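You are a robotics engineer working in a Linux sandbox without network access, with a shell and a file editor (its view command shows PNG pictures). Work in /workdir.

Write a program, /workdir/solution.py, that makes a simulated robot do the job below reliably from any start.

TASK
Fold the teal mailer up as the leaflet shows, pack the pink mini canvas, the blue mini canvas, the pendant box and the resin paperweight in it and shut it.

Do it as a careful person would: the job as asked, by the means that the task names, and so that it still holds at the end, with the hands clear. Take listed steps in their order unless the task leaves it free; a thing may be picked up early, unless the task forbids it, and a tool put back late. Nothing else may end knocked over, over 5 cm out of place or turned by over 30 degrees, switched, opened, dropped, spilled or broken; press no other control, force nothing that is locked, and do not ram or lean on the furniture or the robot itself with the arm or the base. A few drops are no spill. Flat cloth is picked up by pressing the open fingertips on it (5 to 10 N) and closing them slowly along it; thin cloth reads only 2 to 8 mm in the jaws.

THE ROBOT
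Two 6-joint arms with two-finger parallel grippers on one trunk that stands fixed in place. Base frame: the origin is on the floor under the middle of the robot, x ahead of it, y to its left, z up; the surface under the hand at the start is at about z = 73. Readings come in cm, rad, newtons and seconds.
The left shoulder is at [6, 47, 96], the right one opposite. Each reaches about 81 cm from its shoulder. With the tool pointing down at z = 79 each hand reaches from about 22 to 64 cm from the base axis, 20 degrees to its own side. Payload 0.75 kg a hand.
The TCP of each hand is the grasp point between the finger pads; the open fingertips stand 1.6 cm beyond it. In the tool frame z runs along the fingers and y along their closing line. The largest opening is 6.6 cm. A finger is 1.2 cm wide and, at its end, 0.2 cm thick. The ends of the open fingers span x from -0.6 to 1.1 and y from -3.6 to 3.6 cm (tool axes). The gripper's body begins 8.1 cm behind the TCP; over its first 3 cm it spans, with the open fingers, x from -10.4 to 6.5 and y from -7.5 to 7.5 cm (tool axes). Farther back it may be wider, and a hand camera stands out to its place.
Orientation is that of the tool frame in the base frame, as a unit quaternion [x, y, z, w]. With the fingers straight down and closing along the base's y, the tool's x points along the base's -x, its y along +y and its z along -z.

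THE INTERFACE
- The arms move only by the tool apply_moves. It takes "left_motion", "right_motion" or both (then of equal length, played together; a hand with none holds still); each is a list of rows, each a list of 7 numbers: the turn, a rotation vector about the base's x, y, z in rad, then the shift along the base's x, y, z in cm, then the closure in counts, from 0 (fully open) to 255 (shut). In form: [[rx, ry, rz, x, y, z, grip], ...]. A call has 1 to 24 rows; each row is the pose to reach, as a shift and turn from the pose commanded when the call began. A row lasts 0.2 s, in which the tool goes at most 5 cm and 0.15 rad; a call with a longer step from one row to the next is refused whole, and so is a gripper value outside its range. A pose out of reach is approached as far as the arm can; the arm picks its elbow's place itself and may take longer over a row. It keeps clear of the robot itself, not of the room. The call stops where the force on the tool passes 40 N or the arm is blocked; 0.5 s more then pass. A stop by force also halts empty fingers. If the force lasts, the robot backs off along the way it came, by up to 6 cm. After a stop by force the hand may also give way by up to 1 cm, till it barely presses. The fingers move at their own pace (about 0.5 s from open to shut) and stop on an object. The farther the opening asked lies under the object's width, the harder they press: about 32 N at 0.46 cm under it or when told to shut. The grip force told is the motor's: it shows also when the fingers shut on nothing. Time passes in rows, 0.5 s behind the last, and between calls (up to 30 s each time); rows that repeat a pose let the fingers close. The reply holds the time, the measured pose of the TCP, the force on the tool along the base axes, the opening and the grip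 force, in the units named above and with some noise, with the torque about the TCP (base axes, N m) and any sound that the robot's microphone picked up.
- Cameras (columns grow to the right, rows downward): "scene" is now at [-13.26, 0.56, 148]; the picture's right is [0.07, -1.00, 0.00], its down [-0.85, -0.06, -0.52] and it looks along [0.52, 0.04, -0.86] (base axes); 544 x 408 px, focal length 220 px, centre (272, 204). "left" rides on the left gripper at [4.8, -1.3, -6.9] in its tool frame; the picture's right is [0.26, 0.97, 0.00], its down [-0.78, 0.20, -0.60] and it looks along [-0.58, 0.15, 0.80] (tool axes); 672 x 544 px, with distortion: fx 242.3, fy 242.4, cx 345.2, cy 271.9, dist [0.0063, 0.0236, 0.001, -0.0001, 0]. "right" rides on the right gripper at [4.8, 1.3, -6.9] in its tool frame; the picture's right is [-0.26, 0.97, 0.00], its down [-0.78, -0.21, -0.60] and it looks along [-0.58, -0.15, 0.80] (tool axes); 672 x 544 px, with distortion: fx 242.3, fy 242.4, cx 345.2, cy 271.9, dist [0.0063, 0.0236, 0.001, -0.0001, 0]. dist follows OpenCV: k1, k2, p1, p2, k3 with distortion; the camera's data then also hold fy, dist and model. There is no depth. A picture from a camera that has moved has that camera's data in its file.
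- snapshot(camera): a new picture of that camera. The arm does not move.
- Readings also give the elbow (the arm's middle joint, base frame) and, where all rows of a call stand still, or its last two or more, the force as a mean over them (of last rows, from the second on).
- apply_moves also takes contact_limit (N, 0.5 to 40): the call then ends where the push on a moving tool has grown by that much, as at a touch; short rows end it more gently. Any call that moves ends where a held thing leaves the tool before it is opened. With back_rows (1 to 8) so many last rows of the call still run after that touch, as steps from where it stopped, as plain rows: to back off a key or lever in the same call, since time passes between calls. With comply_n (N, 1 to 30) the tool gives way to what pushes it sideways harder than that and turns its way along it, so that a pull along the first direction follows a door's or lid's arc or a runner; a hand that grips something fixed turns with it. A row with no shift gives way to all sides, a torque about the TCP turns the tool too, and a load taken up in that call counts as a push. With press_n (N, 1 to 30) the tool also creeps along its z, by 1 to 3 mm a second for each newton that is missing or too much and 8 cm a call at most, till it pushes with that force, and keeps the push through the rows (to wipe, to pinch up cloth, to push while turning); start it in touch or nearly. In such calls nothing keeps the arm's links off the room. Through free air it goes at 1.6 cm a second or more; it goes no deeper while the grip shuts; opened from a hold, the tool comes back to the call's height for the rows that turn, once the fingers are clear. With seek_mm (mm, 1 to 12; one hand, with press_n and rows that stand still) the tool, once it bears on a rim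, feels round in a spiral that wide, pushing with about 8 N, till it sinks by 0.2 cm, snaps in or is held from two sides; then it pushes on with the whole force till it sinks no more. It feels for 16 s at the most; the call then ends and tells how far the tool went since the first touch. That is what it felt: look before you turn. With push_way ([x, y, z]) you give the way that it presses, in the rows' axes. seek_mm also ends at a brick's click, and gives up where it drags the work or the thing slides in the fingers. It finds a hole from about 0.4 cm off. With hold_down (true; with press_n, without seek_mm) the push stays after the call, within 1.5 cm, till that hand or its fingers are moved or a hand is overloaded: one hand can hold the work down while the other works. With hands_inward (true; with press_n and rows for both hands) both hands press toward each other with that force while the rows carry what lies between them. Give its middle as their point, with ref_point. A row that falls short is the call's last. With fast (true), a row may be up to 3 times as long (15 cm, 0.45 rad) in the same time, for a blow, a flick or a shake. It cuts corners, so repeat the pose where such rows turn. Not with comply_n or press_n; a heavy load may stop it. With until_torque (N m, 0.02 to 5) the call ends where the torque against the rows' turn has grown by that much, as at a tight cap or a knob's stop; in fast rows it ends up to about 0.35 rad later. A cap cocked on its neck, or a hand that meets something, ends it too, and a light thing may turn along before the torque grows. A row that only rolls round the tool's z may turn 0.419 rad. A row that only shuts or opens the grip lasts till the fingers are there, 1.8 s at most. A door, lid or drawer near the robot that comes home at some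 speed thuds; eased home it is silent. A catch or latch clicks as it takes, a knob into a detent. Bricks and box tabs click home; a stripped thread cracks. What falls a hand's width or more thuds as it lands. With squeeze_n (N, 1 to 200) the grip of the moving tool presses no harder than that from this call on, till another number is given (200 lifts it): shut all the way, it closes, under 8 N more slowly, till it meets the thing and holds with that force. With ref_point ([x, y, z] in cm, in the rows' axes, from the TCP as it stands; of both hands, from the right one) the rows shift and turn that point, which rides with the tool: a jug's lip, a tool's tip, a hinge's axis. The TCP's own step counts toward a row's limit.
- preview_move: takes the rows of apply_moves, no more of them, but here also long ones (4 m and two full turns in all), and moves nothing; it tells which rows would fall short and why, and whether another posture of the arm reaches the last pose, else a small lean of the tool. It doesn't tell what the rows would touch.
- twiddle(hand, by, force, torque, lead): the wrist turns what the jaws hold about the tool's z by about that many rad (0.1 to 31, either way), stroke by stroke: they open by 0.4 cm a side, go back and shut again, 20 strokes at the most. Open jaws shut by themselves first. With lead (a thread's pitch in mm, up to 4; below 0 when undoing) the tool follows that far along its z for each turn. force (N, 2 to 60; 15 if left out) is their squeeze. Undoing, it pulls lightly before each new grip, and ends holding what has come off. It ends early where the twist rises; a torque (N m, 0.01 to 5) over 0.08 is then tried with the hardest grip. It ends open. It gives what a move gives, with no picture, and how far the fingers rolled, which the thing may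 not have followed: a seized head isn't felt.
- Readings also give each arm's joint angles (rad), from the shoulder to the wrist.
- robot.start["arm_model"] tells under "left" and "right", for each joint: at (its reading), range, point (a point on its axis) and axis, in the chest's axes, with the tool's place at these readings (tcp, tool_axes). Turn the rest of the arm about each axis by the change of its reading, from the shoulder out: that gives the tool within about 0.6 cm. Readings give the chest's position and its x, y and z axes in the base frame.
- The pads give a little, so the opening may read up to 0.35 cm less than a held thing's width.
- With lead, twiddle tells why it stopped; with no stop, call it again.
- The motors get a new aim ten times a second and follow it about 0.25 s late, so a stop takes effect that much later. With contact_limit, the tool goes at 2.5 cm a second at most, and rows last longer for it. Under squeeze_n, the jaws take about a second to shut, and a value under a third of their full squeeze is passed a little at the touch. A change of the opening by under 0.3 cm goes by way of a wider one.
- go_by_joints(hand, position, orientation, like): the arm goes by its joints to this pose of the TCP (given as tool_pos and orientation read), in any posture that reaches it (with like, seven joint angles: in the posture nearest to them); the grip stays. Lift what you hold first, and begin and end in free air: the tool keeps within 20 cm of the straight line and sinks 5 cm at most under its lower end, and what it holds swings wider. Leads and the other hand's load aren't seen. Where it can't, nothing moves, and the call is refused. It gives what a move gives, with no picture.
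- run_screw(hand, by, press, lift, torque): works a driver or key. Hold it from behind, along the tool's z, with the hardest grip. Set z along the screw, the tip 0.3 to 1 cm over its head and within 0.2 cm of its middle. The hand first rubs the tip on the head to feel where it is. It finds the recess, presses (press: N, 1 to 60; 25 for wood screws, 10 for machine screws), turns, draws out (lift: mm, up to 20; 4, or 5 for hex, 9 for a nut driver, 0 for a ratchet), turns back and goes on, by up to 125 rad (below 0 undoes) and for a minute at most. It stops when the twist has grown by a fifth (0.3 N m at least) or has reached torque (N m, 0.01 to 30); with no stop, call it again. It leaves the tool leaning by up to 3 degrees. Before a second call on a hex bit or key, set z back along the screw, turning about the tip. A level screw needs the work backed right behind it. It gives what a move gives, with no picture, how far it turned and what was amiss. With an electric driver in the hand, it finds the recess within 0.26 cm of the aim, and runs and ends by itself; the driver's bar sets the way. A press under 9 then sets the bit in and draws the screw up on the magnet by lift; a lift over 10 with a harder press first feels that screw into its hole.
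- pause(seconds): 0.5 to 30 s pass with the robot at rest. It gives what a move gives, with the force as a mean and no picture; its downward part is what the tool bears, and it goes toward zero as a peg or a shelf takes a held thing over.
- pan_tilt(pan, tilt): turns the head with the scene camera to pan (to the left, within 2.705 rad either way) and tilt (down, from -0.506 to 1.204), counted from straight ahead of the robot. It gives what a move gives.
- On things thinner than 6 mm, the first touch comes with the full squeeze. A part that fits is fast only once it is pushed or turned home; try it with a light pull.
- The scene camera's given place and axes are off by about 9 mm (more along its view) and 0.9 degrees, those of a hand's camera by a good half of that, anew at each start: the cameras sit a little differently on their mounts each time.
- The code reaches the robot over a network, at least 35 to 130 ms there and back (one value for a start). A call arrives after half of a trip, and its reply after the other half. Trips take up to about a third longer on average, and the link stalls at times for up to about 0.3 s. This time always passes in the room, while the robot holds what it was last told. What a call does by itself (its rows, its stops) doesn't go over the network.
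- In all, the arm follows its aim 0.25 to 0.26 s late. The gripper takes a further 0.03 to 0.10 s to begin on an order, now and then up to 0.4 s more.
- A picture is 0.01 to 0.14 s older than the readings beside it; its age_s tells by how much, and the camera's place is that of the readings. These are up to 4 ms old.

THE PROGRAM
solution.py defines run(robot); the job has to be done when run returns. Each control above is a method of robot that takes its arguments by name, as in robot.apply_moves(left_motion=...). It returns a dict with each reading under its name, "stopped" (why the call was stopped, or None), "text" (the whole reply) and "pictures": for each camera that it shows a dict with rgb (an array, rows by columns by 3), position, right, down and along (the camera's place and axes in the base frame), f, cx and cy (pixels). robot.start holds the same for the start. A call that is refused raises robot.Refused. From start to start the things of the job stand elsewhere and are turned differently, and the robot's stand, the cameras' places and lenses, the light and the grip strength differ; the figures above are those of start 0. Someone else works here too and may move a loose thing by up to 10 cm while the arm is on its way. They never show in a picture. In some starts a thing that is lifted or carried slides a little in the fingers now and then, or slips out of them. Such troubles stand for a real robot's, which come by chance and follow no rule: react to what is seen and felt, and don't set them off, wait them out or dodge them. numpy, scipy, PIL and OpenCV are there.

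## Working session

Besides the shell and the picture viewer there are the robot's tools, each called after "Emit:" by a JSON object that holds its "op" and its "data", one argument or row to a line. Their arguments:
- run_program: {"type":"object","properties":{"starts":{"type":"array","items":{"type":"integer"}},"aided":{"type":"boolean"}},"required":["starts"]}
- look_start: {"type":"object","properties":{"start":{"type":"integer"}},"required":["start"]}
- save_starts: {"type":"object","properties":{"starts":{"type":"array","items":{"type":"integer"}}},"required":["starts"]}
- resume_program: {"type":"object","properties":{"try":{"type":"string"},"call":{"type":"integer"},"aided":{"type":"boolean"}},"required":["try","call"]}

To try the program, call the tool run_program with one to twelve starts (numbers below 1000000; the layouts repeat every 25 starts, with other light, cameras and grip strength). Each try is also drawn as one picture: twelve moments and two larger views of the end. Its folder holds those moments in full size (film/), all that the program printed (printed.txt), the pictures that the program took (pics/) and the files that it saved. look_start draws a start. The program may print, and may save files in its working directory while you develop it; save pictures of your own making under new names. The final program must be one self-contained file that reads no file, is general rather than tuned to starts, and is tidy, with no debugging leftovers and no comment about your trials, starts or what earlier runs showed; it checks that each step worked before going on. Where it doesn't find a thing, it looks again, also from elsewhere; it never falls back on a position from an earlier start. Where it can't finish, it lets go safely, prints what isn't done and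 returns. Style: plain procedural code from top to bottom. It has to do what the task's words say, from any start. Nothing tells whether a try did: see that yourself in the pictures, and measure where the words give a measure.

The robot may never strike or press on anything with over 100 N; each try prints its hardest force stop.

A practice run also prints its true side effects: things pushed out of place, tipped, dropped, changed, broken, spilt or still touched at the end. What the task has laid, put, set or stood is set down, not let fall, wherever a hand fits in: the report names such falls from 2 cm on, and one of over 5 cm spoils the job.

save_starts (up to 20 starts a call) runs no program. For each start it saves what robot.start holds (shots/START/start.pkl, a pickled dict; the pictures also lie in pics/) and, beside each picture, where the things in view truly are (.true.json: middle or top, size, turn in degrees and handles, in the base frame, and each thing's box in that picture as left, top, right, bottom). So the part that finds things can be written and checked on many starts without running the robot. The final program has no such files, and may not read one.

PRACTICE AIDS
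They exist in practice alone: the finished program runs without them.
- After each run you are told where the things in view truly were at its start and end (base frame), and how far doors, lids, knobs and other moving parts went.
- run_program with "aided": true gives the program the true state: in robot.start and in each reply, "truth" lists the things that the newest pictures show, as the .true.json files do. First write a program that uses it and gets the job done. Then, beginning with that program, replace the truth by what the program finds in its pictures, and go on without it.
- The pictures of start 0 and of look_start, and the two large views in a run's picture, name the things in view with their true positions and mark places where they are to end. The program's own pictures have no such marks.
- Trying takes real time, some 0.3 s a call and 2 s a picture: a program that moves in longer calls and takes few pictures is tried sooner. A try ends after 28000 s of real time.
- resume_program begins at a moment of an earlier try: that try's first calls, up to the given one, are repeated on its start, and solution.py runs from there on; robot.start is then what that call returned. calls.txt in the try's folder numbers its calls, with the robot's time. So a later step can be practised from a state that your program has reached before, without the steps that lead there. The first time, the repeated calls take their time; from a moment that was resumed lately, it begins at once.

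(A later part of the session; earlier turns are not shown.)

```bash
cd /workdir; ls dev; cat dev/mk.sh; cat dev/mock.py
```

```text
all.png
bak1
bak2
dbg.py
e1.py
e10.py
e11.py
e2.py
e3.py
e4.py
e5.py
e6.py
e7.py
e8.py
e9.py
f1.py
f2.py
f3.py
f4.py
f5.py
f6.py
f7.py
f8.py
f9.py
g1.py
g2.py
h1.py
hs.py
i1.py
i2.py
i3.py
j1.py
j10.py
j11.py
j12.py
j13.py
j14.py
j15.py
j2.py
j3.py
j4.py
j5.py
j6.py
j7.py
j8.py
j9.py
k1.py
k2.py
k3.py
k4.py
k5.py
k6.py
k7.py
k8.py
l1.py
l2.py
l3.py
l4.py
l5.py
l6.py
last.sh
lk.py
m.png
m0.png
mk.sh
mock.py
mont.py
off.py
old84
old85
old87
old_ops1.py
p_arm.py
p_finger.py
p_head.py
p_item.py
p_item2.py
p_look.py
p_main.py
p_model.py
p_move.py
p_ops.py
p_pack.py
p_see.py
p_shut.py
p_side.py
parts.py
post.pkl
r1.py
r2.py
seg.sh
st.py
summ.py
t1.py
t10.py
t11.py
t12.py
t13.py
t14.py
t15.py
t16.py
t17.py
t18.py
t19.py
t2.py
t20.py
t21.py
t22.py
t23.py
t24.py
t25.py
t26.py
t26b.py
t27.py
t28.py
t29.py
t3.py
t30.py
t31.py
t32.py
t33.py
t4.py
t40.py
t41.py
t42.py
t43.py
t44.py
t45.py
t46.py
t47.py
t5.py
t50.py
t51.py
t52.py
t53.py
t6.py
t7.py
t8.py
t9.py
t_col.py
t_col2.py
t_col3.py
t_col4.py
t_item.py
t_item2.py
t_mid.py
t_relay.py
t_scene.py
t_wb.py
t_wedge.py
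t_wing.py
t_wing2.py
t_wing3.py
top.py
u.py
v.py
x0.py
x88.py
#!/bin/bash
# mk.sh [X.py] : debug build;  mk.sh final : tidy build
cd /workdir/dev
python3 - "$@" <<'P'
import sys,re
parts='p_head p_model p_see p_finger p_arm p_move p_look p_ops p_side p_item p_pack p_shut p_main'.split()
s='\n\n\n'.join(open(p+'.py').read().strip('\n') for p in parts)+'\n'
if sys.argv[1:]!=['final']:
    k="    if matched < max(18, 0.4 * total)"; assert s.count(k)==1
    s=s.replace(k,"    S['fit'] = pic, view(w), angles, matched, total, w\n"+k)
    for f in ['dbg.py']+sys.argv[1:]: s+=open(f).read()
open('../solution.py','w').write(s)
P
python3 -m py_compile ../solution.py; date
import sys,json,glob,inspect,traceback
exec(open('/workdir/dev/off.py').read())
class Mock:
    class Refused(Exception): pass
    def __init__(s,n):
        s.start=pickle.load(open(f'/workdir/shots/{n}/start.pkl','rb')); s.r={k:v for k,v in s.start.items()}
        s.chain={h:arm_chain(s.start['arm_model'][h],np.array(s.start['chest position'])) for h in HANDS}
        s.q={h:np.array(s.start[h+'_joint angles'])[JOINTS] for h in HANDS}; s.t=0; s.calls=0; s.pics=0; s.grip={h:0 for h in HANDS}; s.bad=[]
        s.cmd={h:forward(s.chain[h],s.q[h])[0] for h in HANDS}
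    def reply(s,text=''):
        s.calls+=1; r=dict(s.r); names=[f.function for f in inspect.stack(0)]
        for h in HANDS:
            T=forward(s.chain[h],s.q[h])[0]
            w=6.6*(1-s.grip[h]/255)
            if s.grip[h]==255: w=THINGS[S['thing']][0] if 'pack' in names and 'station' not in names else 0.85 if h=='left' and 'close_side' in names and 'station' not in names else 0.3
            r.update({h+'_tool_pos':T[:3,3],h+'_orientation':Rot.from_matrix(T[:3,:3]).as_quat(),h+'_joint angles':np.insert(s.q[h],2,0),h+'_grip_width':w,h+'_grip_force':20})
        r.update(left_ft_force=[0,0,0],t=s.t,text=text,stopped=None); return r
    def apply_moves(s,**k):
        text=''
        for h in HANDS:
            rows=k.get(h+'_motion')
            if rows is None: continue
            assert 1<=len(rows)<=24; C0=s.cmd[h]; last=np.zeros(6)
            for row in rows:
                row_=np.array(row[:6]); assert np.linalg.norm(row_[3:]-last[3:])<=5 and np.linalg.norm(gap(nudge(row_),nudge(last))[:3])<=0.15 and 0<=row[6]<=255; last=row_
                s.cmd[h]=pose(cv2.Rodrigues(row_[:3])[0]@C0[:3,:3],C0[:3,3]+row_[3:]); s.q[h],miss=inverse(s.chain[h],s.cmd[h],s.q[h]); s.grip[h]=row[6]
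                if miss>0.7: text='out of reach'; s.bad.append((h,round(miss,1),[f.function for f in inspect.stack(0)][2:6]))
            s.t+=0.2*len(rows)+0.5
            if text: s.cmd[h]=forward(s.chain[h],s.q[h])[0]; S['lead'][h]*=0
        return s.reply(text)
    def go_by_joints(s,hand,position,orientation,like):
        s.q[hand]=np.array(like)[JOINTS]; s.cmd[hand]=forward(s.chain[hand],s.q[hand])[0]; s.t+=8; s.swings=getattr(s,'swings',0)+1; return s.reply()
    def pause(s,seconds): s.t+=seconds; return s.reply()
    def pan_tilt(s,**k): s.t+=1; return s.reply()
    def snapshot(s,camera): s.pics+=1; r=s.reply(); r['pictures']={camera:s.start['pictures'][camera]}; return r
def look(hand,*a,**k): snapshot(hand); S['looked'][hand]=joints(hand); return True
def mailer_in_scene(pic,angles,yaws): return S.get('mailer',S['true0'])
_drag=drag
def drag(spots,shift,turn):
    a=middle_of(S['mailer']); _drag(spots,shift,turn); S['mailer']=ride([a,a+[*shift,turn]])[-1]
_press_home=press_home
def press_home(side,c): _press_home(side,c); S['clicks']+=2
def seen_from_head(): snapshot('scene')
def see_thing(name):
    S['thing']=name; e=S['things'][{'pink canvas':'pink mini canvas','blue canvas':'blue mini canvas','paperweight':'resin paperweight'}.get(name,name)]
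    return pose(turn_about(UP,e['yaw']+S['yawoff']),[*e['centre'][:2],e['foot_top_z'][1]]),S['robot'].start['pictures']['scene']
def look_at_thing(hand,name,near): snapshot(hand); return near
def fit_mount(pic,m,o): return m,1
import os
_pin=pin_down
def pin_down(): _pin(); return True
if os.environ.get('V'):
    def _w(name):
        f=globals()[name]
        def g(*a,**k):
            r=f(*a,**k); M=S.get('mailer',np.eye(4)); print(name,[x for x in a if isinstance(x,(str,int,float))],r if isinstance(r,(bool,np.bool_)) else '',round(S['robot'].t),M[:2,3],round(yaw_of(M))); return r
        globals()[name]=g
    for _n in os.environ['V'].split(): _w(_n)
if os.environ.get('SW'):
    _swing=swing
    def swing(hand,q):
        f=sys._getframe(1).f_locals; print('swing',hand,round(S['robot'].t),[x.function for x in inspect.stack(0)][2:5],'start',np.degrees(f['start']).round(),'end',np.degrees(f['end']).round(),'q',np.degrees(q).round(),f['goal'][:3,3],f['over'][2,3].round(),round(f['height'])); return _swing(hand,q)
for n in map(int,sys.argv[1:]):
    S.clear(); robot=Mock(n); tr={e['name']:e for f in glob.glob(f'/workdir/shots/{n}/pics/*.true.json') for e in (lambda j: j if isinstance(j,list) else j.get('things',j))(json.load(open(f)))}
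    m=tr['teal mailer']; S['true0']=flat_pose(*m['centre'][:2],m['yaw']); S['things']=tr; S['yawoff']=0
    try: run(robot)
    except Exception: traceback.print_exc()
    print(n,'t',round(robot.t),'calls',robot.calls,'pics',robot.pics,'swings',getattr(robot,'swings',0),'bad',robot.bad[:3],flush=True)
```

```bash
cd /workdir/dev; cat p_head.py p_model.py p_arm.py
```

```text
"""Folds a cardboard mailer from its flat blank, packs four small things in it and shuts it.

The left hand does the folding, and slides the mailer by its front wall to wherever a fold suits the arm; the right hand steadies it.
A model of the blank is fitted to the cameras' pictures before each grasp, and each step is checked and tried again if need be.
Lengths are in cm; angles are in degrees, but for the arms' joints and rotation vectors.
"""
import cv2
import numpy as np
from scipy.spatial.transform import Rotation as Rot

HANDS = ('left', 'right')
UP = np.array([0.0, 0.0, 1.0])
S = {}  # What is known just now: the last readings, the hands' aims and corrections, the mailer's pose and its crease angles.


def unit(v):
    return np.array(v, float) / np.linalg.norm(v)


def turn_about(axis, degrees):
    return cv2.Rodrigues(unit(axis) * np.radians(degrees))[0]


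def sine(degrees):
    return np.sin(np.radians(degrees))


def cosine(degrees):
    return np.cos(np.radians(degrees))


def wrap(degrees):
    return (degrees + 180) % 360 - 180


def pose(turn, place):
    """A pose is a 4 x 4 matrix."""
    T = np.eye(4)
    T[:3, :3], T[:3, 3] = turn, place
    return T


def nudge(v):
    """The pose for a rotation vector and a shift."""
    return pose(cv2.Rodrigues(np.array(v[:3], float))[0], v[3:6])


def frame(along, closing):
    """A tool orientation with the fingers along one direction, closing as nearly as can be along another."""
    z = unit(along)
    y = unit(closing - z * (np.array(closing) @ z))
    return np.c_[np.cross(y, z), y, z]


def flat_pose(x, y, yaw):
    return pose(turn_about(UP, yaw), [x, y, TABLE])


def yaw_of(T):
    return np.degrees(np.arctan2(T[1, 0], T[0, 0]))


# ---------------------------------------------------------------- the mailer's shape
# Mailer frame: origin under the middle of the floor panel, x along the long side, y toward the lid.
CARD = 0.28
TABLE = 73.0


def mirrored(half):
    return half + [(-x, y) for x, y in reversed(half)]


def make_panels():
    """name -> (parent, point on the crease, axis of the fold, outline in the flat blank)"""
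    panels = {
        'floor': (None, None, None, mirrored([(9.82, -5.9), (9.82, 5.9)])),
        'front': ('floor', (0, -5.9), (-1, 0), mirrored([(0.4, -10.62), (0.9, -11.05), (1.08, -11.62), (9.5, -11.62), (9.5, -5.9)])),
        'back': ('floor', (0, 5.9), (1, 0), mirrored([(9.5, 5.9), (9.5, 11.7)])),
        'lid': ('back', (0, 11.7), (1, 0), mirrored([(8.67, 11.7), (8.67, 23.15)])),
        'tuck': ('lid', (0, 23.15), (1, 0), mirrored([(8.2, 23.15), (8.2, 26.1), (7.95, 27.05), (7.25, 27.85), (6.1, 28.25)])),
    }
    ear = [(9.5, 6.15), (14.5, 6.15), (14.88, 6.53), (14.88, 9.8), (12.45, 11.18), (9.5, 11.4)]
    for s, side in ((-1, 'L'), (1, 'R')):
        for name, parent, x0, outline in (
                ('fear', 'front', 9.5, [(x, -y) for x, y in ear]),
                ('bear', 'back', 9.5, ear),
                ('outer', 'floor', 9.82, [(9.82, -5.9), (15.64, -5.9), (15.64, 5.9), (9.82, 5.9)]),
                ('top', 'outer' + side, 15.64, [(15.64, -5.58), (16.32, -5.58), (16.32, 5.58), (15.64, 5.58)]),
                ('inner', 'top' + side, 16.32, [(16.32, -5.55), (21.75, -5.35), (21.75, 5.35), (16.32, 5.55)]),
                ('wing', 'lid', 8.67, [(8.67, 11.85), (9.8, 12.12), (11.0, 12.9), (12.2, 14.35), (13.55, 16.8), (13.55, 20.7), (8.67, 22.42)])):
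            panels[name + side] = (parent, (s * x0, 0), (0, -s), [(s * x, y) for x, y in outline])
    return panels


PANELS = make_panels()
NAMES = list(PANELS)
SLOTS = [[(sx * x, sy * y) for x, y in ((8.89, 1.86), (9.35, 1.86), (9.35, 4.29), (8.89, 4.29))] for sx in (-1, 1) for sy in (-1, 1)]


def make_chart():
    """A raster of the flat blank (20 cells a cm) that holds each panel's number, and points along all panel edges."""
    chart = np.full((900, 960), -1, np.int8)
    rim = []
    for k, name in enumerate(NAMES):
        for hole, outline in enumerate([PANELS[name][3]] + (SLOTS if name == 'floor' else [])):
            poly = np.array(outline, float)
            cv2.fillPoly(chart, [np.round((poly + (24, 14)) * 320).astype(np.int32)], -1 if hole else k, shift=4)
            ahead = np.roll(poly, -1, 0)
            turn = np.sign(np.sum(poly[:, 0] * ahead[:, 1] - poly[:, 1] * ahead[:, 0])) * (-1 if hole else 1)
            for a, b in zip(poly, ahead):
                length = np.linalg.norm(b - a)
                along = (b - a) / length
                count = int(length / 0.4)
                rim += [(k, *(a + (b - a) * (i + 0.5) / count), *along, turn) for i in range(count)]
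    return chart, np.array(rim)


CHART, RIM = make_chart()


def fold(angles):
    """Each panel's turn and shift in the mailer frame, for crease angles in degrees."""
    turns, shifts = {'floor': np.eye(3)}, {'floor': np.array([0, 0, CARD / 2])}
    for name in NAMES[1:]:
        parent, point, axis, _ = PANELS[name]
        turn = cv2.Rodrigues(np.array([*axis, 0.0]) * np.radians(angles.get(name, 0.0)))[0]
        point = np.array([*point, 0.0])
        turns[name] = turns[parent] @ turn
        shifts[name] = shifts[parent] + turns[parent] @ (point - turn @ point)
    return np.array([turns[n] for n in NAMES]), np.array([shifts[n] for n in NAMES])


def on_panel(angles, name, x, y, up=0.0):
    """Where the blank's point (x, y) lies in the mailer frame."""
    turns, shifts = fold(angles)
    k = NAMES.index(name)
    return turns[k] @ [x, y, up] + shifts[k]


def surface(angles):
    """Points all over the mailer, in its own frame."""
    turns, shifts = fold(angles)
    row, col = np.mgrid[8:900:32, 12:960:32].reshape(2, -1)
    k = CHART[row, col]
    flat = np.c_[col / 20 - 24, row / 20 - 14, 0 * row][k >= 0]
    return np.einsum('ijk,ik->ij', turns[k[k >= 0]], flat) + shifts[k[k >= 0]]


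def cast(shape, eye, rays):
    """The panel that each ray meets first (-1 for none)."""
    first, nearest = np.full(len(rays), -1), np.full(len(rays), np.inf)
    for k, (turn, shift) in enumerate(zip(*shape)):
        o, d = (eye - shift) @ turn, rays @ turn
        t = (np.sign(o[2]) * CARD / 2 - o[2]) / np.where(np.abs(d[:, 2]) < 1e-9, 1e-9, d[:, 2])
        col = np.clip((o[0] + t * d[:, 0] + 24) * 20 + 0.5, 0, 959).astype(int)
        row = np.clip((o[1] + t * d[:, 1] + 14) * 20 + 0.5, 0, 899).astype(int)
        hit = (CHART[row, col] == k) & (t > 0) & (t < nearest)
        first[hit], nearest[hit] = k, t[hit]
    return first


# ---------------------------------------------------------------- cameras
def camera_of(pic):
    """A camera's pose; its columns are the picture's right, its down, its view and its place."""
    u, _, vt = np.linalg.svd(np.array([pic['right'], pic['down'], pic['along']], float).T)
    return pose(u @ vt, pic['position'])


def distort(pic, x, y):
    k1, k2, p1, p2, k3 = pic.get('dist', (0, 0, 0, 0, 0))
    r = np.minimum(x * x + y * y, 6.0)
    g = 1 + r * (k1 + r * (k2 + r * k3))
    return x * g + 2 * p1 * x * y + p2 * (r + 2 * x * x), y * g + p1 * (r + 2 * y * y) + 2 * p2 * x * y


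def project(pic, cam, points):
    c = (np.asarray(points, float) - cam[:3, 3]) @ cam[:3, :3]
    z = np.maximum(c[..., 2], 1e-2)
    x, y = distort(pic, c[..., 0] / z, c[..., 1] / z)
    return np.stack([pic['f'] * x + pic['cx'], pic.get('fy', pic['f']) * y + pic['cy']], -1)


def rays_of(pic, cam, pixels):
    x0, y0 = (pixels[:, 0] - pic['cx']) / pic['f'], (pixels[:, 1] - pic['cy']) / pic.get('fy', pic['f'])
    x0, y0 = np.clip(x0, -2.2, 2.2), np.clip(y0, -2.2, 2.2)
    x, y = x0, y0
    for _ in range(12):
        xd, yd = distort(pic, x, y)
        x, y = x + 0.55 * (x0 - xd), y + 0.55 * (y0 - yd)
    return np.c_[x, y, np.ones_like(x)] @ cam[:3, :3].T


def sample(image, pixels):
    pixels = np.clip(pixels, -1e4, 1e4).astype(np.float32)
    return cv2.remap(image, pixels[..., 0], pixels[..., 1], cv2.INTER_LINEAR, borderMode=cv2.BORDER_REPLICATE)


def in_picture(pic, pixels, margin):
    h, w = pic['rgb'].shape[:2]
    return (pixels[..., 0] > margin) & (pixels[..., 0] < w - 1 - margin) & (pixels[..., 1] > margin) & (pixels[..., 1] < h - 1 - margin)


def channels(pic):
    """Adds to a picture how teal and how bright each pixel is, with the table's colour taken as white."""
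    if 'teal' not in pic:
        rgb = cv2.GaussianBlur(pic['rgb'].astype(np.float32), (0, 0), 0.7)
        flat = rgb[::4, ::4].reshape(-1, 3)
        pale = flat[flat.min(1) > 0.6 * flat.max(1)]
        pale = pale[pale.sum(1) >= np.percentile(pale.sum(1), 75)] if len(pale) > 50 else flat
        lowest = flat.min(1) * (flat.max(1) < 245)
        cast_of_light = np.median(flat[lowest >= np.percentile(lowest, 96)], 0) + 1
        pic['white'] = rgb / np.maximum(cast_of_light * np.median(pale, 0).mean() / cast_of_light.mean(), 60).astype(np.float32)
        pic['teal'] = (pic['white'][..., 1] + pic['white'][..., 2]) / 2 - pic['white'][..., 0]
        pic['light'], pic['bright'] = pic['white'].mean(2), pic['white'].max(2)
        pic['is_teal'] = (pic['teal'] > 0.05) & (pic['teal'] > 0.35 * pic['light'])
    return pic


# ---------------------------------------------------------------- fitting the mailer to a picture
def rim_points(shape, eye, rim):
    """Points on the panels' edges, on the face that the eye sees, and the edges' directions."""
    k = rim[:, 0].astype(int)
    turns, shifts = shape[0][k], shape[1][k]
    face = np.sign(np.einsum('ij,ij->i', eye - shifts, turns[:, :, 2]))
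    points = np.einsum('ijk,ik->ij', turns, np.c_[rim[:, 1:3], face * CARD / 2]) + shifts
    return points, np.einsum('ijk,ik->ij', turns[:, :, :2], rim[:, 3:5]), face


def outline_in(pic, cam, angles):
    """The edge points that lie on the mailer's outline in this picture, clear of the dark fingers, with their pixels and outward normals."""
    shape = fold(angles)
    points, along, face = rim_points(shape, cam[:3, 3], RIM)
    uv = project(pic, cam, points)
    step = project(pic, cam, points + 0.05 * along) - uv
    scale = np.linalg.norm(step, axis=1) + 1e-9
    normal = np.c_[-step[:, 1], step[:, 0]] / scale[:, None] * (face * RIM[:, 5])[:, None]
    keep = in_picture(pic, uv, 6) & ((points - cam[:3, 3]) @ cam[:3, 2] > 1) & (scale > 0.03)
    for off, want in ((-1.5, RIM[:, 0]), (2.0, -1), (4.0, -1)):
        keep &= cast(shape, cam[:3, 3], rays_of(pic, cam, uv + off * normal)) == want
    keep &= sample(pic['bright'], np.array([uv + off * normal for off in (3, 6, 10)])).max(0) > 0.3
    return RIM[keep], uv[keep], normal[keep]


def find_edges(pic, uv, normal, reach):
    """Along each normal, the nearest step from teal to something pale. Gives its offset and whether there is one."""
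    offs = np.arange(-reach - 7, reach + 8.0)
    line = uv[:, None] + offs[None, :, None] * normal[:, None]
    teal, light = sample(pic['teal'], line), sample(pic['light'], line)
    inside = sample(pic['is_teal'].astype(np.float32), line) > 0.5
    drop = np.zeros_like(teal)
    drop[:, 1:-1] = teal[:, :-2] - teal[:, 2:]
    mid = np.arange(7, len(offs) - 7)
    pale = np.max([light[:, mid + i] - np.maximum(teal[:, mid + i], 0) for i in (2, 4, 7)], 0)
    good = ((drop[:, mid] >= drop[:, mid - 1]) & (drop[:, mid] > drop[:, mid + 1]) & (drop[:, mid] > 0.2 * teal[:, mid - 3])
            & inside[:, mid - 3] & (teal[:, mid + 3] < 0.45 * teal[:, mid - 3]) & (pale > 0.33) & in_picture(pic, line[:, mid], 3))
    best = mid[np.argmin(np.where(good, np.abs(offs[mid]), 1e3), 1)]
    rows = np.arange(len(uv))
    a, b, c = (drop[rows, best + i] for i in (-1, 0, 1))
    return offs[best] + np.clip(0.5 * (a - c) / np.minimum(a - 2 * b + c, -1e-6), -0.5, 0.5), good.any(1)


def fit_view(pic, view, slack, angles, loose, reaches, start=None):
    """Moves the camera and the loose creases till the outline matches the picture.
    view: offsets -> the camera in the mailer frame; slack: the doubts of these offsets; loose: crease -> doubt in degrees.
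    Gives the offsets, the angles and how many outline points matched, of how many."""
    channels(pic)
    free, n = list(loose), len(slack)
    doubt = np.r_[slack, [loose[name] for name in free]]

    def state(v):
        w = v * doubt
        return view(w[:n]), {**angles, **{name: angles.get(name, 0.0) + d for name, d in zip(free, w[n:])}}

    v, matched, total = np.zeros(len(doubt)), 0, 0
    if start is not None:
        v[:n] = start / doubt[:n]
    for reach in reaches:
        rim, uv, normal = outline_in(pic, *state(v))
        total = len(rim)
        off, found = find_edges(pic, uv, normal, reach) if total >= 8 else (None, [])
        if np.sum(found) < 8:
            return np.zeros(n), angles, 0, total
        rim, goal, normal = rim[found], (uv + off[:, None] * normal)[found], normal[found]

        def miss(u):
            c, a = state(u)
            return np.sum((project(pic, c, rim_points(fold(a), c[:3, 3], rim)[0]) - goal) * normal, 1)

        for _ in range(3):
            e = miss(v)
            J = np.array([(miss(v + 1e-3 * d) - e) / 1e-3 for d in np.eye(len(v))]).T
            width = max(0.7, reach / 4)
            w = 0.3 / width ** 2 / (1 + (e / width) ** 2)
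            v = v - np.linalg.solve(J.T @ (J * w[:, None]) + np.eye(len(v)), J.T @ (w * e) + v)
        matched = int(np.sum(np.abs(miss(v)) < 1.3))
    return (v * doubt)[:n], state(v)[1], matched, total
# ---------------------------------------------------------------- the arm's geometry
JOINTS = [0, 1, 3, 4, 5, 6]


def arm_chain(model, chest):
    """Joint readings, points, axes and limits, and the tool's pose at these readings, in the base frame."""
    u, _, vt = np.linalg.svd(np.array(model['tool_axes'], float).T)
    axes = np.array(model['axis'], float)[JOINTS]
    return {'at': np.array(model['at'])[JOINTS], 'points': np.array(model['point'])[JOINTS] + chest,
            'axes': axes / np.linalg.norm(axes, axis=1)[:, None], 'range': np.array(model['range'])[JOINTS],
            'tool': pose(u @ vt, np.array(model['tcp']) + chest)}


def forward(chain, q):
    """The tool's pose at the joint angles q, and the joints' axes and points."""
    T, axes, points = np.eye(4), [], []
    for axis, point, angle in zip(chain['axes'], chain['points'], q - chain['at']):
        axes.append(T[:3, :3] @ axis)
        points.append(T[:3, :3] @ point + T[:3, 3])
        turn = cv2.Rodrigues(axis * angle)[0]
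        T = T @ pose(turn, point - turn @ point)
    return T @ chain['tool'], np.array(axes), np.array(points)


def jacobian(T, axes, points):
    return np.r_[axes.T, np.cross(axes, T[:3, 3] - points).T]


def gap(goal, T):
    """The turn and the shift that take T to the goal."""
    return np.r_[Rot.from_matrix(goal[:3, :3] @ T[:3, :3].T).as_rotvec(), goal[:3, 3] - T[:3, 3]]


def inverse(chain, goal, q):
    """Joint angles near q for a pose, and by how many cm they miss it."""
    weight = np.array([20, 20, 20, 1, 1, 1.0])
    for _ in range(40):
        T, axes, points = forward(chain, q)
        e, J = gap(goal, T) * weight, jacobian(T, axes, points) * weight[:, None]
        if np.linalg.norm(e) < 2e-3:
            break
        dq = np.linalg.solve(J.T @ J + 0.3 * np.eye(6), J.T @ e)
        q = np.clip(q + dq / max(1, np.abs(dq).max() / 0.3), chain['range'][:, 0], chain['range'][:, 1])
    return q, np.linalg.norm(e)


def postures_for(chain, goal):
    """The two elbow-up postures for a pose; the wrist bends one way in the first and the other way in the second."""
    wrist = goal[:3, 3] - 20 * goal[:3, 2] - chain['points'][0]
    free = {**chain, 'range': np.r_[chain['range'][:3], [(-9, 9)] * 3]}
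    seed = np.array([-np.arctan2(wrist[1], wrist[0]), 0.2, 1.5, 0, 1.4, 0])
    for roll in (0, -2, 2):
        q, miss = inverse(free, goal, seed + [0, 0, 0, 0, 0, roll])
        if miss < 0.05:
            break
    both = [q, np.r_[q[:3], q[3] + np.pi, -q[4], q[5] + np.pi]]
    return [np.clip((p + np.pi) % (2 * np.pi) - np.pi, *chain['range'].T) for p in sorted(both, key=lambda p: -p[4])]


def follow(chain, q, poses):
    """How ill a way through these poses suits the arm when it starts in the posture q (under 1 is good)."""
    T, worst = poses[0], 0
    for goal in poses:
        for T in between(T, goal, 8, 0.3):
            ahead, miss = inverse(chain, T, q)
            room = np.minimum(ahead - chain['range'][:, 0], chain['range'][:, 1] - ahead).min()
            stretch = np.linalg.norm(T[:3, 3] - 20 * T[:3, 2] - chain['points'][1])
            worst = max(worst, miss + 6 * max(0, 0.2 - room) + max(0, np.abs(ahead - q).max() - 0.6)
                        + 0.25 * max(0, 24 - stretch, stretch - 58.5) + 0.08 * abs(ahead[3]) + 0.03 * abs(ahead[5]))
            if worst > 6:
                return worst
            q = ahead
    return worst
```

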